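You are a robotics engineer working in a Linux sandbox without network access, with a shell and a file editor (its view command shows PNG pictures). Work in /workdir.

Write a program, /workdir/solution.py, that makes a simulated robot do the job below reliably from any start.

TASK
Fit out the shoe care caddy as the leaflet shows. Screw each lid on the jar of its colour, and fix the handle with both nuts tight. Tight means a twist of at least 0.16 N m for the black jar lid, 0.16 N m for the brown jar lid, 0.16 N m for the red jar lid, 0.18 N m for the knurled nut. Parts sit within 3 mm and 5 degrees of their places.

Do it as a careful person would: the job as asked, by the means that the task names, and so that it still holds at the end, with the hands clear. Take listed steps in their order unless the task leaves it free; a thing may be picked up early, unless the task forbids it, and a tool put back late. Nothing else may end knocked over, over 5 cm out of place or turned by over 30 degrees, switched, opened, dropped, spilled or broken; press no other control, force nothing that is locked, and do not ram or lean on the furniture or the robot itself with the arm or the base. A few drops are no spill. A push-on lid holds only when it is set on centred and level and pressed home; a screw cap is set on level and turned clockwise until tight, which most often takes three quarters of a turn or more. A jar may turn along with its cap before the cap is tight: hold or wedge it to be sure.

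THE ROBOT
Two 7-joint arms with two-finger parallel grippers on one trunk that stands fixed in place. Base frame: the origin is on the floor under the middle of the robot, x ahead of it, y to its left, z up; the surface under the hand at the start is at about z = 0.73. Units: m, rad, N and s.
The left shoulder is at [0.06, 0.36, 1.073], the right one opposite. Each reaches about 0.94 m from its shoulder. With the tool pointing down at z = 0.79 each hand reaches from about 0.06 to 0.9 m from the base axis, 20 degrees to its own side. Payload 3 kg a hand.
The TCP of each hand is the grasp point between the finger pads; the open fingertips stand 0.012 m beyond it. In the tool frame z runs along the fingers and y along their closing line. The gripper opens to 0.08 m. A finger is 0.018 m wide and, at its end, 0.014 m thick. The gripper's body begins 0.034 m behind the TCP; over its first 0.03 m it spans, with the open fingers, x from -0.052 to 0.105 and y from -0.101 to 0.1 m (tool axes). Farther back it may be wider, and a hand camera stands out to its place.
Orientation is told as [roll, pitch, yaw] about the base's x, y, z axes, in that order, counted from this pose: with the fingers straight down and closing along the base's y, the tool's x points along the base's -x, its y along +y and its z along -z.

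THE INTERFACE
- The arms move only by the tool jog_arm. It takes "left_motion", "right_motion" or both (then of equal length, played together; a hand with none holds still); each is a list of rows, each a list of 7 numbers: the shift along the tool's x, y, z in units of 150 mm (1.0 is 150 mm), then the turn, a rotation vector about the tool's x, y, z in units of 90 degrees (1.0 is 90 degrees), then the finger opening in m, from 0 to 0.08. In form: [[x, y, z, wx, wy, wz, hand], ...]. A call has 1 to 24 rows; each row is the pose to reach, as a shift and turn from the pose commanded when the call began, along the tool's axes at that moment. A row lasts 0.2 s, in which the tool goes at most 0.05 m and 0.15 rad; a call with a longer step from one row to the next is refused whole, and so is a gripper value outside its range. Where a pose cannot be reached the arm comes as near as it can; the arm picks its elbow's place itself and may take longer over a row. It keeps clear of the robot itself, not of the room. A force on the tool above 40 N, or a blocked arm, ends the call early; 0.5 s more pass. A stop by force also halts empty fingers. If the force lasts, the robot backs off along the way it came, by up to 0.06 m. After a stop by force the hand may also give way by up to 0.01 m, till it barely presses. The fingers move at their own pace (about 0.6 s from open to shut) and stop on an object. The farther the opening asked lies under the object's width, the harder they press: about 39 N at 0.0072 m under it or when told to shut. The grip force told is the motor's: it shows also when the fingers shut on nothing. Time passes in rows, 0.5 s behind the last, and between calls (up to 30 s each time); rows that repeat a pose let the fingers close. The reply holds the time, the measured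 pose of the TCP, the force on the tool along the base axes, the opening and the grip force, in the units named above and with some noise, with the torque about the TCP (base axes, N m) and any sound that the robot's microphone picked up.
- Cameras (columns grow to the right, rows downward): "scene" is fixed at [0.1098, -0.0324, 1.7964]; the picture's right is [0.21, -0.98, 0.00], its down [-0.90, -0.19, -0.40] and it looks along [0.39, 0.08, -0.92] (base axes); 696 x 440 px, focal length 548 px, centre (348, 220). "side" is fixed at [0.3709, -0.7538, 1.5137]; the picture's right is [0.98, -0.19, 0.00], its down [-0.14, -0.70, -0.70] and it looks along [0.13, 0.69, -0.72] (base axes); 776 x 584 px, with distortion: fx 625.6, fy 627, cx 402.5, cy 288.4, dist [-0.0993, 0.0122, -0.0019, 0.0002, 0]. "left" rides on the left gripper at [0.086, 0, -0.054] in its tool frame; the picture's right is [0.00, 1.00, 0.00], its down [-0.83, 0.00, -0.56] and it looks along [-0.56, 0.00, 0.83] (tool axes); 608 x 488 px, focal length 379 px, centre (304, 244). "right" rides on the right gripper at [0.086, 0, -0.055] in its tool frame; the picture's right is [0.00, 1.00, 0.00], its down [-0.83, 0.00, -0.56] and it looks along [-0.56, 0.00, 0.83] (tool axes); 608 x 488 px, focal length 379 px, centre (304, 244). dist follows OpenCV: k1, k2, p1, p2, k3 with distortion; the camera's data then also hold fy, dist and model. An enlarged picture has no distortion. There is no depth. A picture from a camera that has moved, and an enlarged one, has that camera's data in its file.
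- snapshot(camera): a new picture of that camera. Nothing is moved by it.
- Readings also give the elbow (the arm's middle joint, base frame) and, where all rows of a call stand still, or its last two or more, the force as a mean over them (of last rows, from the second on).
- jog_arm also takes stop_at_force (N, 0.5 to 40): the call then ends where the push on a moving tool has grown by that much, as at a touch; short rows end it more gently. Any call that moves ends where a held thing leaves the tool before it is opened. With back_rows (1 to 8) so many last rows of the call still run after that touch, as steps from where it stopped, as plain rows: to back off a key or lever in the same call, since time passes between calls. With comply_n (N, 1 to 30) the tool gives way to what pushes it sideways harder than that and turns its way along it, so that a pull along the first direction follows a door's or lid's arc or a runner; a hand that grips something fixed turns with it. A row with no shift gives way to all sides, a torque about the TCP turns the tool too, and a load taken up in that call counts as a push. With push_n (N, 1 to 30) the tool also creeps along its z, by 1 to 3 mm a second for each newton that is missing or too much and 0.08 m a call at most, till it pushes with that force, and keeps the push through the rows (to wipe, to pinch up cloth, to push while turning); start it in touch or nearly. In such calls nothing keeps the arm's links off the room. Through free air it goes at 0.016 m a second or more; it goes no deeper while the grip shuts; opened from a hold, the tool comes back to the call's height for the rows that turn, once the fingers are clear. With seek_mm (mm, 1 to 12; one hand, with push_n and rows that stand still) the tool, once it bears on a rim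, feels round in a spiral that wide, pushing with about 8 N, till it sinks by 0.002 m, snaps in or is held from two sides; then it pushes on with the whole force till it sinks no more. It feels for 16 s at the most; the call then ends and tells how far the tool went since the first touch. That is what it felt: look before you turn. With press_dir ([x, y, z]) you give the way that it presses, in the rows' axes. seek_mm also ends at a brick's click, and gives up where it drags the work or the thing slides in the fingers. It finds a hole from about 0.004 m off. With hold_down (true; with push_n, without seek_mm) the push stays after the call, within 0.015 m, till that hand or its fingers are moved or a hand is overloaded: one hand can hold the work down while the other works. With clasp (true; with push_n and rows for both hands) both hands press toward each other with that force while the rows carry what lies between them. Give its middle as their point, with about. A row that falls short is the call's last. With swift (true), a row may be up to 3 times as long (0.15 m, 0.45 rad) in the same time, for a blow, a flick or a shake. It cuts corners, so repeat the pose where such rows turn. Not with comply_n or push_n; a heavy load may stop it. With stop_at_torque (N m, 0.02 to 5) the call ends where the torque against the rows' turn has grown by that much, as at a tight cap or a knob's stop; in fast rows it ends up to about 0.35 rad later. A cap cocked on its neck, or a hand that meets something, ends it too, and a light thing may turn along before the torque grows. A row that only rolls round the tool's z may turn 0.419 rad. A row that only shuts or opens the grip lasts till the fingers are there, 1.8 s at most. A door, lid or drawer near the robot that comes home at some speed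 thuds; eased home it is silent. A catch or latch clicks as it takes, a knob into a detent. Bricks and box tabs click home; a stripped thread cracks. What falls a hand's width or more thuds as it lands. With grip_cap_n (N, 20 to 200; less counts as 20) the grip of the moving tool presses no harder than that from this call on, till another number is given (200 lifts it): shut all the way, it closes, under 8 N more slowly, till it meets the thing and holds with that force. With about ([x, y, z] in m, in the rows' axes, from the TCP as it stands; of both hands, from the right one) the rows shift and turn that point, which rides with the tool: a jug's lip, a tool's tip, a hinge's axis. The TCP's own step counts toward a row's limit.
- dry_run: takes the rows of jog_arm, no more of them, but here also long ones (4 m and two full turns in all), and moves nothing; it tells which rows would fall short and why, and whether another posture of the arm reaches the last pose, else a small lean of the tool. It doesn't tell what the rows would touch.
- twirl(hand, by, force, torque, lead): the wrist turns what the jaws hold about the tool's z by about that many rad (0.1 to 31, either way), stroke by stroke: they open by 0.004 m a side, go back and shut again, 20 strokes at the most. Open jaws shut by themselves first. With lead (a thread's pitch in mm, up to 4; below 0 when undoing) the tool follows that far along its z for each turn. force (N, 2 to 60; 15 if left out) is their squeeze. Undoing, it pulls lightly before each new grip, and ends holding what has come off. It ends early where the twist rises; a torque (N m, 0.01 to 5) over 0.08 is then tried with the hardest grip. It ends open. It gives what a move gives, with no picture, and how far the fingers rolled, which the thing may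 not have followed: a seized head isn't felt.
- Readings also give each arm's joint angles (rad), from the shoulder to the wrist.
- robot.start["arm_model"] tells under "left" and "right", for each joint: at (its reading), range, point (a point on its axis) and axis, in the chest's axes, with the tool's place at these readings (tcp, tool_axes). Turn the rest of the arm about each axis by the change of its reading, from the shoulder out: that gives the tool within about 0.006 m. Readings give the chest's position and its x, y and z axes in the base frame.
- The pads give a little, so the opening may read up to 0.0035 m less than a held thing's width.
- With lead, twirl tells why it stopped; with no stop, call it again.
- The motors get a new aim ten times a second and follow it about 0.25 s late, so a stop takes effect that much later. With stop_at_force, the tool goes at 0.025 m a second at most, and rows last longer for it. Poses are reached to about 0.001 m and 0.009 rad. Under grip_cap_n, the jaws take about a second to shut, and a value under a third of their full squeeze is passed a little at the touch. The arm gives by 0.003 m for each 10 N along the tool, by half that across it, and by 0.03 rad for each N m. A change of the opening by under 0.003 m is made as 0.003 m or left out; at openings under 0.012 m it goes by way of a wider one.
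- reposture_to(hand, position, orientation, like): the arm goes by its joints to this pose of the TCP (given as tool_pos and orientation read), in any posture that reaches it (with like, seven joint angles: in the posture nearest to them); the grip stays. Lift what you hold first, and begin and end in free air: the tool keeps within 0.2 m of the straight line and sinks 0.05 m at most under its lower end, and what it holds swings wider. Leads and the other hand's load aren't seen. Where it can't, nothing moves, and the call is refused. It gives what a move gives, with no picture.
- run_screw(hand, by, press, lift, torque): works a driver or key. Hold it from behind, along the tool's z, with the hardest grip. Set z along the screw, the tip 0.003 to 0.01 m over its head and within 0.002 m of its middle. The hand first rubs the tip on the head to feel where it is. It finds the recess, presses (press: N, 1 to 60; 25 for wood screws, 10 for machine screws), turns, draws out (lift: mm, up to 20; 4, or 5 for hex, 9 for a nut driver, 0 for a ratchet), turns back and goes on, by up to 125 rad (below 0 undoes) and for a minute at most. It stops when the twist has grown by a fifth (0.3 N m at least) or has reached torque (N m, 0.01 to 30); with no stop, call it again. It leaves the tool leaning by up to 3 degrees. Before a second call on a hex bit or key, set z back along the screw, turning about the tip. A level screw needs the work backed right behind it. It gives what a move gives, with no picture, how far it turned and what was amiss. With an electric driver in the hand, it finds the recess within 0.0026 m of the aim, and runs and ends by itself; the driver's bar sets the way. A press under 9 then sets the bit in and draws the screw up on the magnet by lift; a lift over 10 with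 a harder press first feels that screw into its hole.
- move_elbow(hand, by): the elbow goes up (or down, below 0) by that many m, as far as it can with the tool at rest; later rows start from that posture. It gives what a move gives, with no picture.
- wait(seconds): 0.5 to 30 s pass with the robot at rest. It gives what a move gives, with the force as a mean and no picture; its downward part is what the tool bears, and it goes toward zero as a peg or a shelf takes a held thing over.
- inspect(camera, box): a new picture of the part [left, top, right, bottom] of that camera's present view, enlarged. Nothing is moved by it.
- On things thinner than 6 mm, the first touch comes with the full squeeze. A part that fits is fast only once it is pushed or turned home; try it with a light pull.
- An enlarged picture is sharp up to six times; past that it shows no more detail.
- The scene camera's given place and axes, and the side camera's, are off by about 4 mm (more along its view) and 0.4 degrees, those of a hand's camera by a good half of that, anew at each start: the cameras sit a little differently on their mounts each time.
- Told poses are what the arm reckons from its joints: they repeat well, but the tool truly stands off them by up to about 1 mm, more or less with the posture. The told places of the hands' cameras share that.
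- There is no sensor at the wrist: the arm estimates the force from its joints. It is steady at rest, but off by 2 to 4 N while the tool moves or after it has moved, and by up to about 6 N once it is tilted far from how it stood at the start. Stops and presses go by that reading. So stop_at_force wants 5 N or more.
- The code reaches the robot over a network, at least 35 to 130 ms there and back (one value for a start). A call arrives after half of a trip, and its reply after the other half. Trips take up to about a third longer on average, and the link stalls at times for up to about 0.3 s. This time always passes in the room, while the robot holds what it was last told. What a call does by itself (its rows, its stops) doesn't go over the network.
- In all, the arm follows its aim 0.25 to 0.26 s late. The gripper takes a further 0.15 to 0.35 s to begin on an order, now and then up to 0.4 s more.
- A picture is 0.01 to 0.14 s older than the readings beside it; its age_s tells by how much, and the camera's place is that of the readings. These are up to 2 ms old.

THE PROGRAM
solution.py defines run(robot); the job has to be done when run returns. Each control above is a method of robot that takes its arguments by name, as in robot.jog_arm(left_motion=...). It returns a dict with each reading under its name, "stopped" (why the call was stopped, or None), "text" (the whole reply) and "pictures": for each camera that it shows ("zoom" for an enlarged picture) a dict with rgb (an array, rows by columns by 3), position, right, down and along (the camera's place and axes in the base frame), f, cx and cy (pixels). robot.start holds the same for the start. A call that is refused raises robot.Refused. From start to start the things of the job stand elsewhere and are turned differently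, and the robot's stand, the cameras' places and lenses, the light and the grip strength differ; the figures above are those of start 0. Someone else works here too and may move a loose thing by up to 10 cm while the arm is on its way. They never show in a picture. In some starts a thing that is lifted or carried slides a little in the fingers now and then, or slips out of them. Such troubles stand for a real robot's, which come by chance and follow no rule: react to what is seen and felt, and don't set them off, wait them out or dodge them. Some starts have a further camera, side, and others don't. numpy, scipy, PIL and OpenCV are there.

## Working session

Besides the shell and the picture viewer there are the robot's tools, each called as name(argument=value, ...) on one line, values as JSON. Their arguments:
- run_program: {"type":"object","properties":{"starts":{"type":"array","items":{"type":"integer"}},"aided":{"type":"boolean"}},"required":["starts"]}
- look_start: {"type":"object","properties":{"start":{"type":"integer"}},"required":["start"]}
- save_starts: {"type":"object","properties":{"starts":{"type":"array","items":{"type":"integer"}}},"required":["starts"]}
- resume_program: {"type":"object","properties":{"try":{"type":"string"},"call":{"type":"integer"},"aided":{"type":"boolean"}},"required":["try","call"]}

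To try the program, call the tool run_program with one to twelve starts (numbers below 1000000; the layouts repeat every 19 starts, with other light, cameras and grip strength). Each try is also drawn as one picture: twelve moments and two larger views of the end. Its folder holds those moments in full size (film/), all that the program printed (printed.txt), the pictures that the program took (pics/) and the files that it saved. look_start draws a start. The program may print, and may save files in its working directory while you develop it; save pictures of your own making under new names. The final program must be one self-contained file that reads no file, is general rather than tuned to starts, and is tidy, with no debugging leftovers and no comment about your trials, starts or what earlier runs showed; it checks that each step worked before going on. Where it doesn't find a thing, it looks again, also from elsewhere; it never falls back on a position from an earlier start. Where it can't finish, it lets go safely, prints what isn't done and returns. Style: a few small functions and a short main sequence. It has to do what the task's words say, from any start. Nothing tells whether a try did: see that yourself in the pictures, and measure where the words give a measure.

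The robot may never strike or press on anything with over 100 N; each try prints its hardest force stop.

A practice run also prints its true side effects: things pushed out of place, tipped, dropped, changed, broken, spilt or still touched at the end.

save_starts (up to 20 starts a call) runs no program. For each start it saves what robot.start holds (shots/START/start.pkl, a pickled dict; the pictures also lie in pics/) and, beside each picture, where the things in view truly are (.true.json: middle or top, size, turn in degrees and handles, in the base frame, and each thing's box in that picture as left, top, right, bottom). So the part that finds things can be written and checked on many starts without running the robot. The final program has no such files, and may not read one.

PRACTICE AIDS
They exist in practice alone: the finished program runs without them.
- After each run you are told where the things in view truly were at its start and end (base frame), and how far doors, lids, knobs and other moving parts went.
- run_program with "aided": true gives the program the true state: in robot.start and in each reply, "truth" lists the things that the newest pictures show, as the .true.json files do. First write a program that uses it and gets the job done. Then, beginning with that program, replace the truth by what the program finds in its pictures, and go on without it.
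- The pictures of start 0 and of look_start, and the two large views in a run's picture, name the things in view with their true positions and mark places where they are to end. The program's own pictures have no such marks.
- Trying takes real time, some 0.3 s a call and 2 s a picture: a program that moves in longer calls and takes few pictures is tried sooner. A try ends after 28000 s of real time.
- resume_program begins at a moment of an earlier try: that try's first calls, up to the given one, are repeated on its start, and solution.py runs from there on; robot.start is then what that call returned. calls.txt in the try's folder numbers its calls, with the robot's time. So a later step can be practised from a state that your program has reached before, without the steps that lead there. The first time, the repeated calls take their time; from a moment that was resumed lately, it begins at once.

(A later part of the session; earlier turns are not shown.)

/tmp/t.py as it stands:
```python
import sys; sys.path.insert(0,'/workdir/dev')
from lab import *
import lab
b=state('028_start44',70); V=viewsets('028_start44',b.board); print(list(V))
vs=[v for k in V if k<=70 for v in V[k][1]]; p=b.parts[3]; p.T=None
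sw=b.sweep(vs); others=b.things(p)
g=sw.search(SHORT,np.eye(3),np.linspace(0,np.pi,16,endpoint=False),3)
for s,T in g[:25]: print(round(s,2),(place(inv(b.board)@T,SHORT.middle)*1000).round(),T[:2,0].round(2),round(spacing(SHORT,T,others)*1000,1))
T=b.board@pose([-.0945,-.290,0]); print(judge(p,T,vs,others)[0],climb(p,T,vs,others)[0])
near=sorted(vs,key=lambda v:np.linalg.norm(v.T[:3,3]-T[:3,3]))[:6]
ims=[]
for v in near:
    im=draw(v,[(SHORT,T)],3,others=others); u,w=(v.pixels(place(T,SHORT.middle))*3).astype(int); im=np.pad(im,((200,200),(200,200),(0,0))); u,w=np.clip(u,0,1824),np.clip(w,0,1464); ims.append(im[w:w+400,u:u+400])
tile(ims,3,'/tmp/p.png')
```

```bash
cd /workdir && ls && ls dev src && wc -l src/*.py solution.py && cat dev/mk.sh
```

```text
__pycache__
dev
pics
runs
shots
solution.py
src
start0
truth_all.txt
dev:
ba.py
ba_caddy.py
ba_caddy2.py
ba_caddy3.py
board.py
cache_0.pkl
cache_1.pkl
cache_10.pkl
cache_11.pkl
cache_13.pkl
cache_14.pkl
cache_15.pkl
cache_16.pkl
cache_17.pkl
cache_2.pkl
cache_3.pkl
cache_4.pkl
cache_5.pkl
cache_6.pkl
cache_7.pkl
cache_8.pkl
cache_9.pkl
dims.py
dims2.py
dims3.py
dims4.py
dims5.py
dims6.py
e_cal.pkl
e_right0.npy
ed.py
fing.py
geo.py
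grid.py
lab.py
lg.sh
lib0.py
lsq.py
mk.sh
mount.py
mount2.py
pics.py
sheet.py
spread.py
t1.py
t_caddy.py
t_cal.py
t_col.py
t_fall.py
t_find.py
t_find2.py
t_find3.py
t_find4.py
t_ik.py
t_nut.py
t_nut2.py
t_plan.py
t_route.py
t_show.py
t_surv.py
tail_cal.py
tail_log.py
tail_skip.py
tail_survey.py
tail_sv2.py
tail_x0.py
tail_x1.py
tail_x2.py
tail_x3.py

src:
a_arm.py
b_shapes.py
c_parts.py
d_vision.py
e_hand.py
f_find.py
g_plan.py
h_bench.py
i_steps.py
   174 src/a_arm.py
   113 src/b_shapes.py
   114 src/c_parts.py
   127 src/d_vision.py
    93 src/e_hand.py
   153 src/f_find.py
   156 src/g_plan.py
   159 src/h_bench.py
   352 src/i_steps.py
  1441 solution.py
  2882 total
#!/bin/bash
cd /workdir; cat src/*.py $(for t in "$@"; do echo dev/tail_$t.py; done) > solution.py; python3 -m py_compile solution.py && echo ok
```

```bash
cd /workdir && cat src/a_*.py src/b_*.py
```

```text
import collections
import contextlib
import copy
import functools
import itertools

import cv2
import numpy as np
from scipy.ndimage import maximum_filter
from scipy.optimize import least_squares
from scipy.spatial.transform import Rotation

UP = np.array([0.0, 0.0, 1.0])
DOWN = np.diag([-1.0, 1.0, -1.0])
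TOP = 0.741


class Trouble(Exception):
    """A step did not work out."""


def first(items):
    return items[0]


def turn(vector):
    return cv2.Rodrigues(np.asarray(vector, float))[0]


def turn_of(matrix):
    return Rotation.from_matrix(matrix).as_rotvec()


def unit(v):
    return v / np.maximum(np.linalg.norm(v, axis=-1, keepdims=True), 1e-12)


def pose(position, rotation=np.eye(3)):
    T = np.eye(4)
    T[:3, :3], T[:3, 3] = rotation, position
    return T


def place(T, points):
    return np.asarray(points, float) @ T[:3, :3].T + T[:3, 3]


def inv(T):
    return pose(-T[:3, :3].T @ T[:3, 3], T[:3, :3].T)


def moved(T, shift):
    return pose(T[:3, 3] + shift, T[:3, :3])


def about(point, vector):
    """The motion that turns things about a point."""
    return pose(point - turn(vector) @ point, turn(vector))


def tilt(T):
    return np.arccos(np.clip(T[2, 2], -1, 1))


def levelled(T, point):
    """The pose set upright, turned about one of its own points."""
    return about(place(T, point), unit(np.cross(T[:3, 2], UP)) * tilt(T)) @ T


def heading(T):
    """The yaw of a tool pose."""
    return np.arctan2(-T[0, 1], T[1, 1])


def downward(yaw, pitch=0.0):
    """Tool axes with the fingers down; pitch turns the camera's view towards the vertical."""
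    return turn(UP * yaw) @ turn([0, pitch, 0]) @ DOWN


class Arm:
    def __init__(self, robot, side):
        self.robot, self.side = robot, side
        model = robot.start["arm_model"][side]
        chest = pose(robot.start["chest position"], np.array(robot.start["chest axes"]).T)
        self.q0, self.range = np.array(model["at"]), np.array(model["range"])
        self.points = place(chest, model["point"])
        self.axes = unit(np.array(model["axis"]) @ chest[:3, :3].T)
        self.tool0 = chest @ pose(model["tcp"], np.array(model["tool_axes"]).T)
        self.sign = np.sign(self.axes[0, 2])
        self.jaws, self.offset = 0.08, np.eye(4)
        self.read(robot.start)

    def read(self, reply):
        self.reply = reply
        angles = Rotation.from_euler("xyz", reply[self.side + "_orientation"])
        self.told = pose(reply[self.side + "_tool_pos"], angles.as_matrix() @ DOWN)
        self.T = self.aim = self.told @ self.offset
        self.q = np.array(reply[self.side + "_joint angles"])
        self.opening = reply[self.side + "_opening"]
        self.force = np.array(reply[self.side + "_force"])
        return reply

    def chain(self, q):
        T, points, axes = np.eye(4), [], []
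        for point, axis, angle in zip(self.points, self.axes, q - self.q0):
            points.append(place(T, point))
            axes.append(T[:3, :3] @ axis)
            R = turn(axis * angle)
            T = T @ pose(point - R @ point, R)
        return T @ self.tool0, np.array(points), np.array(axes)

    def posture(self, goal):
        """Joint angles for a tool pose and how awkward they are (inf: out of reach).

        The elbow stays up; where the arm has to fold too far, it swings to the robot's right."""
        offset = goal[:3, 3] - self.points[0]
        if np.linalg.norm(offset - 0.21 * goal[:3, 2]) > 0.81:
            return self.q, np.inf
        bearing = np.arctan2(offset[1], offset[0])
        low, high = self.range[:, 0] + 0.12, self.range[:, 1] - 0.12
        low[3], high[3] = 0.6, self.range[3, 1] - 0.03
        roll = (self.sign * (bearing - heading(goal)) - low[6] + 0.28) % (2 * np.pi) + low[6] - 0.28
        near = np.clip((0.32 - np.hypot(*offset[:2])) / 0.1, 0, 1)
        rest = np.array([self.sign * bearing, 0.0, 0.0, 2.2, 0.0, 1.0, roll])
        rest += near * np.array([0.6 * self.sign, -0.9, -0.8 * self.sign, 0.5, -0.6 * self.sign, 0, 0])
        weight = np.array([0.3, 0.02, 1.0, 0.02, 0.5, 0.02, 0.02])

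        def misses(q):
            T = self.chain(q)[0]
            return np.r_[300 * (T[:3, 3] - goal[:3, 3]), 100 * turn_of(T[:3, :3] @ goal[:3, :3].T), weight * (q - rest)]

        def slopes(q):
            T, points, axes = self.chain(q)
            return np.vstack([300 * np.cross(axes, T[:3, 3] - points).T, 100 * axes.T, np.diag(weight)])

        fit = least_squares(misses, np.clip(rest, low + 0.01, high - 0.01), slopes, bounds=(low, high), max_nfev=60)
        if np.linalg.norm(fit.fun[:6]) > 0.3:
            return fit.x, np.inf
        room = np.minimum(fit.x - low, high - fit.x)
        return fit.x, np.linalg.norm(fit.fun[6:]) + np.sum(np.clip(0.25 - room, 0, None)) + near

    def jog(self, goals, jaws=None, step=0.04, angle=0.14, rest=0, exact=False, **options):
        """Straight moves through tool poses, with one opening or one for each; returns why the arm stopped, if it did.

        The moves count from where the tool is; if `exact`, from where it was told to be, which differs under load."""
        goals = np.reshape(goals, (-1, 4, 4))
        path = [(self.aim if exact else self.T, self.jaws)]
        for goal, self.jaws in zip(goals, np.broadcast_to(self.jaws if jaws is None else jaws, len(goals)).tolist()):
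            start = path[-1][0]
            shift, swing = goal[:3, 3] - start[:3, 3], turn_of(goal[:3, :3] @ start[:3, :3].T)
            count = int(np.ceil(max(np.linalg.norm(shift) / step, np.linalg.norm(swing) / angle, 1)))
            path += [(pose(start[:3, 3] + shift * s, turn(swing * s) @ start[:3, :3]), self.jaws) for s in np.arange(1, count + 1) / count]
        path += [path[-1]] * rest
        aim = self.aim @ inv(path[0][0]) @ path[-1][0]
        for begin in range(0, len(path) - 1, 24):
            rows = [(inv(path[begin][0]) @ T, opening) for T, opening in path[begin + 1:begin + 25]]
            rows = [[*(T[:3, 3] / 0.15).tolist(), *(turn_of(T[:3, :3]) / (np.pi / 2)).tolist(), opening] for T, opening in rows]
            if self.read(self.robot.jog_arm(**{self.side + "_motion": rows}, **options))["stopped"]:
                return self.reply["stopped"]
        self.aim = pose(aim[:3, 3], turn(turn_of(aim[:3, :3])))
        return None

    def swing(self, goal):
        """Go to a pose in free air by the joints, ending in the planned posture."""
        q, cost = self.posture(goal)
        if not np.isfinite(cost):
            raise Trouble(f"the {self.side} hand cannot reach {goal[:3, 3].round(3)}")
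        angles = Rotation.from_matrix(goal[:3, :3] @ DOWN).as_euler("xyz")
        self.read(self.robot.reposture_to(hand=self.side, position=goal[:3, 3].tolist(), orientation=angles.tolist(), like=q.tolist()))

    def arc(self, goal):
        """Tool poses from here to a goal, the way round that the joints allow."""
        end = self.posture(goal)[0]
        return [self.T, *(self.chain(self.q + share * (end - self.q))[0] for share in np.arange(1, 12) / 12), goal]


# ---------------------------------------------------------------- shapes (mm in, metres out)

def outline(length, width, radius=0.0):
    """A rectangle with rounded corners, anticlockwise; with the full radius, a circle."""
    count = 1 if radius == 0 else 12 if radius > 23 else 8 if radius > 7 else 4
    angles = (np.arange(4 * count) + 0.5) * np.pi / (2 * count)
    ways = np.c_[np.cos(angles), np.sin(angles)]
    return np.sign(ways) * [length / 2 - radius, width / 2 - radius] + ways * radius / np.cos(np.pi / (4 * count))


def disc(diameter):
    return outline(diameter, diameter, diameter / 2)


def at_height(points, z, at=(0, 0)):
    return np.c_[points + at, np.full(len(points), z)] / 1000


class Solid:
    """A convex body through outlines that lie one over the other."""

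    def __init__(self, *levels):
        after = np.roll(np.arange(len(levels[0])), -1)
        bands = [unit(np.cross(low[after] - low, high - low)) for low, high in zip(levels, levels[1:])]
        faces = [np.tile(-UP, (len(after), 1)), *bands, np.tile(UP, (len(after), 1))]
        self.corners = np.vstack(levels)
        self.normals = np.unique(np.vstack(faces).round(5), axis=0)
        self.offsets = (self.corners @ self.normals.T).max(0)
        self.middle = self.corners.mean(0)
        self.radius = np.linalg.norm(self.corners - self.middle, axis=1).max()
        self.edges = [edge for level, under, over in zip(levels, faces, faces[1:]) for edge in zip(level, level[after], under, over)]
        self.edges += [edge for low, high, band in zip(levels, levels[1:], bands)
                       for edge in zip(low[after], high[after], band, band[after])]

    def distance(self, points):
        return (points @ self.normals.T - self.offsets).max(-1)

    def hides(self, points, eye):
        depth = points @ self.normals.T - self.offsets + 0.0002
        slope = (eye - points) @ self.normals.T
        cross = -depth / np.where(np.abs(slope) < 1e-9, 1e-9, slope)
        enter, leave = np.where(slope < -1e-9, cross, 0).max(1), np.where(slope >= -1e-9, cross, 1).min(1)
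        return np.maximum(enter, 0) < np.minimum(leave, 1)


def prism(low, z0, z1, at=(0, 0), high=None):
    return Solid(at_height(low, z0, at), at_height(low if high is None else high, z1, at))


def turned(*profile):
    """A round body from pairs of diameter and height."""
    return Solid(*(at_height(disc(profile[1][0]) * diameter / profile[1][0], z) for diameter, z in profile))


def box(x0, x1, y0, y1, z0, z1):
    return prism(outline(abs(x1 - x0), abs(y1 - y0)), z0, z1, ((x0 + x1) / 2, (y0 + y1) / 2))


def ring(points, z, at=(0, 0), facing=1):
    """A line drawn on a face that looks up (1), down (-1) or outwards (0)."""
    corners = at_height(points, z, at)
    ends = np.roll(corners, -1, 0)
    normals = unit(np.cross(ends - corners, UP)) if facing == 0 else np.tile(UP * facing, (len(corners), 1))
    return list(zip(corners, ends, normals, normals))


class Shape:
    """Solids and the points along their edges. `plain` solids hide and obstruct, but show no clean edge."""

    def __init__(self, solids, rings=(), plain=(), spacing=0.003):
        self.solids = [*solids, *plain]
        rows = []
        for owner, edges in [(solid, solid.edges) for solid in self.solids] + [(None, line) for line in rings]:
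            for a, b, one, other in edges:
                count = max(1, round(np.linalg.norm(b - a) / spacing))
                points = a + (np.arange(count)[:, None] + 0.5) / count * (b - a)
                clean = np.full(count, owner not in plain and np.linalg.norm(b - a) > 0.0005)
                for solid in solids:
                    clean &= (solid.distance(points) > 0.00005) | (solid is owner) | (owner is None)
                rows.append(np.c_[points, np.tile(np.r_[unit(b - a), one, other], (count, 1)), clean])
        rows = np.vstack(rows)
        corners = np.vstack([solid.corners for solid in self.solids])
        self.cloud = np.vstack([corners, rows[np.unique((rows[:, :3] / 0.004).round(), axis=0, return_index=True)[1], :3]])
        self.points, self.tangents, self.one, self.other = np.split(rows[rows[:, 12] > 0, :12], 4, axis=1)
        self.sharp = np.sum(self.one * self.other, 1) < 0.85
        self.sharp |= np.all(self.one == self.other, 1)
        self.low, self.high = corners.min(0), corners.max(0)
        self.middle = (self.low + self.high) / 2
        self.radius = np.linalg.norm(corners - self.middle, axis=1).max()
        self.core = np.array([solid.middle for solid in self.solids])
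        self.top = self.cloud[self.cloud[:, 2] > self.high[2] - 0.001]
        self.crown = at_height(disc(14), 1000 * self.high[2])[::2]

    def gap(self, points, limit):
        """How far the nearest of the points stays outside, up to `limit`."""
        points = points[np.all((points > self.low - limit) & (points < self.high + limit), 1)]
        return min([limit] + [solid.distance(points).min() for solid in self.solids if len(points)])

    def hides(self, points, eye):
        hidden = np.zeros(len(points), bool)
        rays = unit(points - eye)
        for solid in self.solids:
            near = ~hidden & (np.linalg.norm(np.cross(rays, solid.middle - eye), axis=1) < solid.radius)
            hidden[near] = solid.hides(points[near], eye)
        return hidden

    def contour(self, eye):
        """Indices of the edge points that show from a place given in the shape's own frame."""
        one, other = (np.sum(normals * (eye - self.points), 1) > 0 for normals in (self.one, self.other))
        index = np.flatnonzero((one != other) | (one & self.sharp))
        return index[~self.hides(self.points[index], eye)]
```

```bash
cd /workdir && cat src/c_*.py src/d_*.py src/e_*.py
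```

```text
def caddy_shape():
    """Origin under its middle, x to the back, y to the left."""
    solids, plain = [box(7.3, 62.6, 30.5, 35.5, 8, 39.5)], [box(-71.2, 71.2, -151.2, 151.2, 0, 8)]
    for side in (-1, 1):
        end = (0, side * 143.4)
        solids += [box(side * 62.6, side * 71.2, -135.6, 135.6, 0, 40), prism(outline(142.4, 15.6), 0, 40, end),
                   prism(outline(67.2, 15.6), 40, 75.2, end, outline(37.4, 15.6)),
                   prism(outline(37.4, 15.6), 75.2, 118.2, end, outline(30, 15.6)), prism(disc(5.6), 118.2, 142.2, end)]
        solids += [box(x - 1.5, x + 1.5, side * 131.6, side * 135.6, 8, 38) for x in (-0.4, 8.4)]
    solids += [box(-62.6, -58.6, y + rib - 1.5, y + rib + 1.5, 8, 38) for y in (-69, 0, 69) for rib in (-4.4, 4.4)]
    return Shape(solids, plain=plain, spacing=0.004)


@functools.cache
def fingers(opening):
    """Both fingers in the tool frame; the opening in whole mm."""
    solids = []
    for side in (-1, 1):
        slabs = [at_height(outline(width, thick), z, (0, side * (opening + thick) / 2))
                 for z, width, thick in ((-34, 21, 26), (-9, 18, 17), (TIP * 1000, 18, 14))]
        solids += [Solid(*slabs[:2]), Solid(*slabs[1:])]
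    return Shape(solids)


TIP = 0.012
PALM = Shape([Solid(*(at_height(outline(*size), z) for z, size in ((-105, (64, 204, 20)), (-64, (48, 206, 20)), (-34, (38, 204, 18))))),
              box(-52, -25, -20, 20, -85, -47), box(74, 110, -13, 13, -85, -47), box(25, 80, -6, 6, -95, -68),
              prism(disc(100), -310, -105)], spacing=0.005)
CADDY = caddy_shape()
LONG = Shape([prism(outline(5, 269.5), 0, 44)]
             + [box(-6.4, -2.5, y + rib - 1.4, y + rib + 1.4, 0, 30) for y in (-69, 0, 69) for rib in (-4.4, 4.4)])
SHORT = Shape([prism(outline(62.6, 5), 0, 44)], spacing=0.002)
JAR = Shape([turned((51, 0), (54.7, 2.2), (54.7, 35.7)), prism(disc(49), 35.7, 50)], [ring(disc(43.6), 50)])
LID = Shape([turned((56.3, 0), (54, 13.9))])
SPONGE = Shape([prism(outline(56, 56, 8.5), 0, 48)], [ring(outline(56, 56, 8.5), 22.5, facing=0)])
SQUEEZED = Shape([prism(outline(56, 36.5, 8.5), 0, 48)], [ring(outline(56, 36.5, 8.5), 22.5, facing=0)])
BRUSH = Shape([Solid(*(at_height(outline(48 - cut, 156 - cut, 18 - cut / 2), z) for z, cut in ((24, 0), (41, 0), (45, 8))))],
              plain=[prism(outline(40, 144, 14), 0, 24)])
BLOCK = Shape([prism(outline(48.2, 94), 0, 44)], [ring(disc(12.8), 44, (0, y)) for y in (-33, 0, 33)])
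DAUBER = Shape([prism(disc(11.6), 0, 69), prism(disc(22.7), 74.5, 81)], plain=[prism(disc(21), 81, 96)], spacing=0.002)
HANDLE = Shape([prism(outline(25.8, 310.6), 0, 14)], [ring(disc(7.6), 7 + 7 * up, (0, y), up) for y in (-143.4, 143.4) for up in (-1, 1)])
NUT = Shape([turned((25.2, 5.7), (25.2, 14.4), (22, 16)), prism(disc(14.6), 0, 5.7)], [ring(disc(6.2), 16), ring(disc(6.2), 0, facing=-1)],
            spacing=0.002)
BOARD = Shape([box(-214, 106, -390, 390, -11, 0)], spacing=0.004)
RACKS = Shape([box(-194, -166, -355, -205, 0, 25), box(-112, -78, -302, -192, 0, 13), box(-138, -112, -110, -88, 0, 13), box(-138, -112, 88, 110, 0, 13)])
ROOM = Shape([prism(outline(240, 540), -11, 260, (280, 215), outline(90, 540) + [75, 0]), box(170, 600, -900, 900, 530, 900),
              box(-600, 600, 580, 900, -11, 900)], spacing=0.1)
TABLE = Shape([box(-260, 600, -900, 640, -60, -11)], spacing=0.1)
TINTS = {"black": (-0.15, 0.28), "brown": (0.25, -0.02), "red": (0.85, 0.35), "sponge": (-0.7, 0.87), "nut": (0.08, -0.8)}
Hold = collections.namedtuple("Hold", "cost T width gape")


def from_above(height, width, yaws=(0,), leans=(0,), shifts=((0, 0),)):
    """Holds with the fingertips reaching down to this height on a part."""
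    return [Hold(2 * abs(lean) + np.hypot(x, y) / 50, pose([x / 1000, y / 1000, height / 1000 + TIP * np.cos(lean) + 0.009 * abs(np.sin(lean))],
                                                           downward(yaw, lean)), width / 1000, (width + 14) / 1000)
            for yaw in yaws for lean in leans for x, y in shifts]


def all_round(axis, width, *centres):
    """Holds from every side that close along the part's x, y or z axis (0, 1, 2) on one of these points."""
    frames = [turn(np.cross([0, 1, 0], np.eye(3)[axis]) * np.pi / 2) @ downward(yaw, lean)
              for yaw in (0, np.pi) for lean in np.arange(24) * np.pi / 12]
    return [Hold(1 + 0.004 * np.hypot(*centre[:2]) + 0.05 * (10 - bite), pose(np.array(centre) / 1000, R) @ pose([0, 0, bite / 1000 - TIP]),
                 width / 1000, (width + 8) / 1000)
            for centre in centres for R in frames for bite in (1.5, 5, 10)]


class Part:
    """A thing to be fitted. It looks the same after a turn by 1 / `sides`, and belongs at `spot` in the caddy's frame.

    One of its `holds` takes it to `drop` mm over that spot, or till it touches; the `spare` ones serve when it lies badly.
    It counts as in place within `slack` mm."""

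    def __init__(self, name, shape, sides, spot, drop, slack, holds, spare, on=None):
        self.name, self.shape, self.sides, self.holds, self.spare, self.on = name, shape, sides, holds, spare, on
        self.tint = TINTS.get(name.split()[0])
        self.turns = [pose([0, 0, 0], turn(UP * 2 * np.pi * k / sides)) for k in range(sides)]
        if shape in (SHORT, HANDLE):
            self.turns += [about(shape.middle, [np.pi, 0, 0]) @ S for S in self.turns]
        self.spot, self.drop, self.slack = pose(np.array(spot) / 1000), drop / 1000, slack / 1000
        self.T, self.sure, self.inside, self.former = None, False, False, []


def kit():
    """The parts in the order of the leaflet."""
    across, leans, along = (np.pi / 2,), (0, -0.2, 0.2, -0.4, 0.4), [(0, 0), (0, -12), (0, 12)]

    def bar(width, height, z, *ys):
        return all_round(0, width, *((0, y, z) for y in ys)) + all_round(2, height, *((0, y, height / 2) for y in ys))

    jars = [Part(f"{colour} jar", JAR, 24, (-30.5, y, 8), 4, 5, from_above(41, 49, leans=leans), all_round(1, 55, (0, 0, 12), (0, 0, 27)))
            for colour, y in (("black", 103.5), ("brown", 34.5), ("red", -34.5))]
    block = Part("dauber block", BLOCK, 2, (34.5, 85.5, 8), 9, 1.5, from_above(36, 48, across, leans, along), bar(48, 44, 22, 0, 25))
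    return [Part("long divider", LONG, 1, (4, 0, 8), -1.5, 2.5, from_above(32, 5, (np.pi / 2, -np.pi / 2)),
                 bar(5, 44, 8, -100, -35, 35, 100) + bar(5, 44, 38, 0) + all_round(0, 5, *((0, y, 36) for y in (-100, -35, 35, 100)))),
            *(Part("short divider", SHORT, 2, (-30.5, y, 8), -1.5, 2.5,
                   from_above(30, 5, (0,), (0, -0.15, 0.15), [(x, 0) for x in (0, -8, -14, 8, 14)]),
                   all_round(0, 63, (0, 0, 10), (0, 0, 22)) + all_round(2, 44, (0, 0, 22), (20, 0, 22))
                   + all_round(1, 5, (0, 0, 8), (22, 0, 8), (22, 0, 22))) for y in (69, 0, -69)),
            *jars,
            *(Part(jar.name.replace("jar", "lid"), LID, 36, 1000 * jar.spot[:3, 3] + 38.7 * UP, 3.5, 1.8, from_above(7.5, 55),
                   all_round(1, 55, (0, 0, 7)) + all_round(2, 14, (22, 0, 7)), jar) for jar in jars),
            Part("sponge", SPONGE, 4, (-30.5, -103.5, 8), 7, 1.8, from_above(38, 56, leans=leans), all_round(1, 56, (0, 0, 16), (0, 0, 32))),
            Part("brush", BRUSH, 2, (34.5, -52.5, 8), 11, 1.8, from_above(34, 48, across, leans, along), bar(48, 45, 33, 0, 40)),
            block,
            *(Part(f"{colour} dauber", DAUBER, 24, (34.5, y, 20), -1.5, 3.5, from_above(72, 22, leans=leans),
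                   all_round(1, 22, (0, 0, 78)) + all_round(1, 12, (0, 0, 25), (0, 0, 55)), block)
              for colour, y in (("black", 118.5), ("brown", 85.5), ("red", 52.5))),
            Part("handle", HANDLE, 2, (0, 0, 118.2), -1.5, 3, from_above(2, 26, across, leans), bar(26, 14, 7, 0, 60)),
            *(Part("nut", NUT, 24, (0, y, 132.2), 6.5, 3, from_above(5, 25), all_round(1, 25, (0, 0, 10)) + all_round(2, 16, (0, 0, 8)))
              for y in (143.4, -143.4))]


# ---------------------------------------------------------------- seeing

MOUNT = pose([0.086, 0, -0.0547], Rotation.from_matrix([[0, -0.8266, -0.5628], [1, 0, 0], [0, -0.5628, 0.8266]]).as_matrix())


class View:
    """A picture with the pose of its camera; `screens` are shapes with poses that may hide things in it."""

    def __init__(self, picture, correction=np.eye(4), screens=(), wood=(0, 0)):
        axes = Rotation.from_matrix(np.c_[picture["right"], picture["down"], picture["along"]]).as_matrix()
        self.told = pose(picture["position"], axes)
        self.T = self.told @ correction
        self.f, self.centre = picture["f"], np.array([picture["cx"], picture["cy"]]) - 0.5
        self.size = np.array(picture["rgb"].shape[1::-1])
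        self.levels = [cv2.GaussianBlur(picture["rgb"].astype(np.float32), (0, 0), 0.7)]
        self.screens, self.wood, self.news = list(screens), wood, np.ones(self.size[::-1], np.float32)

    def explain(self, things):
        """Strike out of the view's news the pixels along the edges of known things."""
        self.news = np.ones_like(self.news)
        for k, (shape, T) in enumerate(things):
            points = place(T, shape.points[shape.contour(place(inv(T), self.T[:3, 3]))])
            points = points[self.shows(points, things[:k] + things[k + 1:])]
            for pixel, radius in zip(self.pixels(points), 0.003 * self.f / place(inv(self.T), points)[:, 2]):
                cv2.circle(self.news, pixel.round().astype(int).tolist(), round(radius), 0, -1)
        return self

    def on_tool(self, screens):
        """The same view, with further screens, in the frame of the hand that carries the camera."""
        view, back = copy.copy(self), MOUNT @ inv(self.told)
        view.T, view.screens = back @ self.T, [(shape, back @ T) for shape, T in self.screens + screens]
        return view

    def pixels(self, points):
        local = place(inv(self.T), points)
        return self.centre + self.f * local[..., :2] / np.maximum(local[..., 2:], 1e-4)

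    def sample(self, pixels, level=0):
        while len(self.levels) <= level:
            self.levels.append(cv2.pyrDown(self.levels[-1]))
        grid = np.clip(pixels / 2 ** level, -9, 9999).reshape(len(pixels), -1, 2).astype(np.float32)
        values = cv2.remap(self.levels[level], grid, None, cv2.INTER_CUBIC, borderMode=cv2.BORDER_REPLICATE)
        return values.reshape(*pixels.shape[:-1], 3)

    def tints(self, points):
        """Log ratios of red and of blue to green, less those of the wooden board."""
        logs = np.log(np.maximum(self.sample(self.pixels(points)), 0) + 4)
        return logs[..., ::2] - logs[..., 1:2] - np.float32(self.wood)

    def shows(self, points, others=()):
        pixels = self.pixels(points)
        seen = np.all((pixels > 4) & (pixels < self.size - 5), 1)
        for shape, T in [*self.screens, *others]:
            seen[seen] = ~shape.hides(place(inv(T), points[seen]), place(inv(T), self.T[:3, 3]))
        return seen

    def edges(self, points, tangents, reach):
        """Look across predicted edges, about `reach` metres far, for the picture's own.

        Gives for each the plane through the camera and the edge found (its normal in the camera's axes)
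        and how plain that edge is (0 to 1)."""
        pixels = self.pixels(points)
        along = unit(self.pixels(points + 1e-4 * tangents) - pixels)
        across = along[:, ::-1] * [-1, 1]
        span = max(reach * self.f / np.median(place(inv(self.T), points)[:, 2]), 1.2)
        level = int(np.clip(np.log2(span / 3), 0, 4))
        step = 2 ** level * (0.5 if span < 4 else 1)
        offsets = np.arange(-np.ceil(1.6 * span / step) - 2, np.ceil(1.6 * span / step) + 3) * step
        beside = np.array([-2, -1, 0, 1, 2]) * 2 ** level * 1.2
        values = self.sample(pixels[:, None, None] + offsets[:, None, None] * across[:, None, None]
                             + beside[:, None] * along[:, None, None], level)
        profile = values.mean(2)
        slope = np.linalg.norm(profile[:, 2:] - profile[:, :-2], axis=2) * 2 ** level / (2 * step)
        askew = np.linalg.norm(values[:, 2:-2, 3:].mean(2) - values[:, 2:-2, :2].mean(2), axis=2) / 3.6
        before, peak, after, offsets = slope[:, :-2], slope[:, 1:-1], slope[:, 2:], offsets[2:-2]
        plain = peak ** 2 / (peak ** 2 + 4 * askew ** 2 + 3.0 ** 2) * (peak >= before) * (peak >= after)
        plain *= np.sqrt(peak / (peak.max(1, keepdims=True) + 1e-6))
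        pick = np.arange(len(points)), np.argmax(plain * np.exp(-0.5 * (offsets / span) ** 2), 1)
        bend = np.minimum(before[pick] - 2 * peak[pick] + after[pick], -1e-6)
        away = offsets[pick[1]] + step * np.clip(0.5 * (before[pick] - after[pick]) / bend, -1, 1)
        found = (pixels + away[:, None] * across - self.centre) / self.f
        return np.c_[across, -np.sum(across * found, 1)], plain[pick]


def observe(shape, T, view, reach, others=()):
    """Edge points of a shape (in its own frame) and what the view shows for them; None if hardly any is in view."""
    index = shape.contour(place(inv(T), view.T[:3, 3]))
    index = index[view.shows(place(T, shape.points[index]), others)]
    if len(index) < 6:
        return None
    return shape.points[index], *view.edges(place(T, shape.points[index]), shape.tangents[index] @ T[:3, :3].T, reach)


def fit(shape, guess, views, reach, spread, others=(), mount=None, hinge=None):
    """The pose near `guess` at which the shape's edges lie on those in the views, and the share of them that do.

    `spread` tells how far off the guess may be in place and in turn about the shape's point `hinge` (two numbers, or six).
    With `mount`, the like for the camera on its hand, the views are corrected as well."""
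    T, share, slip, hinge = guess, 0.0, np.zeros(6), shape.middle if hinge is None else hinge
    stiffness = 1 / np.r_[np.repeat(spread, 6 // len(spread)), np.repeat(mount or (1e-9, 1e-9), 3)] ** 2
    for reach in np.geomspace(reach, 0.0004, 3 + int(1.5 * np.log2(reach / 0.0004))):
        seen = [(view, *found) for view in views for found in [observe(shape, T, view, reach, others)] if found]
        if not seen:
            return T, 0.0
        points, lines, plain = (np.concatenate([found[column] for found in seen]) for column in (1, 2, 3))
        for _ in range(4):
            local = np.vstack([place(inv(view.T) @ T, spots) for view, spots, *_ in seen])
            planes = np.vstack([normals @ view.T[:3, :3].T for view, _, normals, _ in seen])
            noise = np.hypot(0.5 * local[:, 2] / np.hstack([np.full(len(spots), view.f) for view, spots, *_ in seen]), 0.00012)
            miss = np.sum(lines * local, 1)
            slopes = np.c_[planes, np.cross((points - hinge) @ T[:3, :3].T, planes), -lines, np.cross(lines, local)]
            weight = plain / (1 + (miss / np.maximum(0.6 * reach, 1.5 * noise)) ** 2) ** 2 / np.maximum(noise, reach / 2) ** 2 / 4
            gone = np.r_[place(T, hinge) - place(guess, hinge), turn_of(T[:3, :3] @ guess[:3, :3].T), slip]
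            step = -np.linalg.solve(slopes.T @ (slopes * weight[:, None]) + np.diag(stiffness), slopes.T @ (weight * miss) + stiffness * gone)
            T, slip = moved(about(place(T, hinge), step[3:6]) @ T, step[:3]), slip + step[6:]
            for view in views if mount else ():
                view.T = view.T @ pose(step[6:9], turn(step[9:]))
        share = np.mean(np.minimum(1.5 * plain, 1) * np.exp(-0.5 * (miss / (2 * noise)) ** 2))
    return T, share


def refit(shape, guess, views, firm, free, others=(), hinge=None):
    """Fit with the `firm` spread, unless the `free` one makes the edges agree plainly better."""
    near, far = (fit(shape, guess, views, min(2 * spread[0], 0.006), spread, others, hinge=hinge) for spread in (firm, free))
    return far if far[1] > near[1] + 0.07 else near


# ---------------------------------------------------------------- hands

ALOFT = 0.97
GIVE = 0.00033  # how far the arm yields along the tool, in m per N
PARKED = {"left": pose([0.42, 0.34, 1.25], DOWN), "right": pose([0.33, -0.66, 1.12], DOWN)}


def body(T, opening):
    """A hand as an obstacle."""
    return [(fingers(round(opening * 1000)), T), (PALM, T)]


def clearance(T, opening, obstacles, limit=0.012):
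    """How near the hand at this pose comes to the obstacles (shapes with poses)."""
    least = limit
    for mine, _ in body(T, opening):
        for shape, S in obstacles:
            M = inv(T) @ S
            if np.linalg.norm(place(M, shape.middle) - mine.middle) < shape.radius + mine.radius + limit:
                least = shape.gap(place(inv(M), mine.cloud), mine.gap(place(M, shape.cloud), least))
    return least


def vantage(target, distance, yaw, pitch):
    """The tool pose at which the target shows in the picture, clear of the fingers."""
    R = downward(yaw, pitch)
    return pose(target - R @ place(MOUNT, distance * unit(np.array([0, -0.12, 1]))), R)


def back(T, distance):
    return T @ pose([0, 0, -distance])


def at_least(T, height):
    return moved(T, UP * max(height - T[2, 3], 0))


class Hand(Arm):
    """An arm whose tool pose is kept in step with that of its camera; `held` is the pose of its load in the tool frame."""

    def __init__(self, robot, side):
        super().__init__(robot, side)
        self.correction, self.wood, self.shunned = np.eye(4), (0, 0), []
        self.held, self.width = None, 0.0

    def travel(self, goal, jaws=None):
        """Take the empty hand up, across and down to a pose."""
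        if self.T[2, 3] < ALOFT - 0.03 or jaws is not None:
            self.jog(at_least(self.T, ALOFT), jaws)
        try:
            self.swing(at_least(goal, ALOFT))
        except self.robot.Refused:
            self.swing(pose([0.52, self.points[0, 1] / 3, 1.05], DOWN))
            self.swing(at_least(goal, ALOFT))
        if self.reply["stopped"] or self.jog(goal, rest=1):
            raise Trouble(f"the {self.side} arm was stopped on its way: {self.reply['stopped']}")

    def look(self):
        view = View(self.robot.snapshot(camera=self.side)["pictures"][self.side], self.correction, wood=self.wood)
        self.T = view.told @ inv(MOUNT)
        self.offset = inv(self.told) @ self.T
        view.screens = body(self.T, self.opening)[:1]
        return view

    def look_round(self, target, distance, board):
        """Pictures of a place from the sides that the arm can get to."""
        views, way = [], 1 if self.side == "right" else -1
        for yaw, pitch in ((-1.1, 0), (0, 0.5), (0, 0), (1.2, 0), (2.4, 0.1)):
            options = (vantage(target, distance, way * yaw + extra, share * pitch) for share in (1, 0.5) for extra in (0, -0.3, 0.3))
            goal = next((T for T in options if clearance(T, 0.08, [(ROOM, board)]) > 0 and np.isfinite(self.posture(at_least(T, ALOFT))[1])), None)
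            if goal is not None:
                self.travel(at_least(goal, ALOFT - 0.02))
                views.append(self.look())
                views[-1].screens.append((RACKS, board))
        return views

    def release(self, opening):
        """Open the fingers; first only just, so that what they held cannot spring aside."""
        ajar = self.opening + 0.002
        self.jog([self.T] * 3, [ajar, ajar, min(max(opening, ajar + 0.003), 0.08)], rest=1)

    def bearing(self, tare, push):
        """The pose to tell the hand so that it presses straight down with this force; `tare` is its reading in free air."""
        return moved(self.aim, GIVE * (self.force - tare - UP * push))

    def settle(self, goal, within=0.0002):
        """Creep up to a pose till the readings agree with it."""
        for _ in range(3):
            self.jog(goal, rest=1)
            if np.linalg.norm(goal[:3, 3] - self.T[:3, 3]) < within and np.linalg.norm(turn_of(goal[:3, :3] @ self.T[:3, :3].T)) < 10 * within:
                break
```

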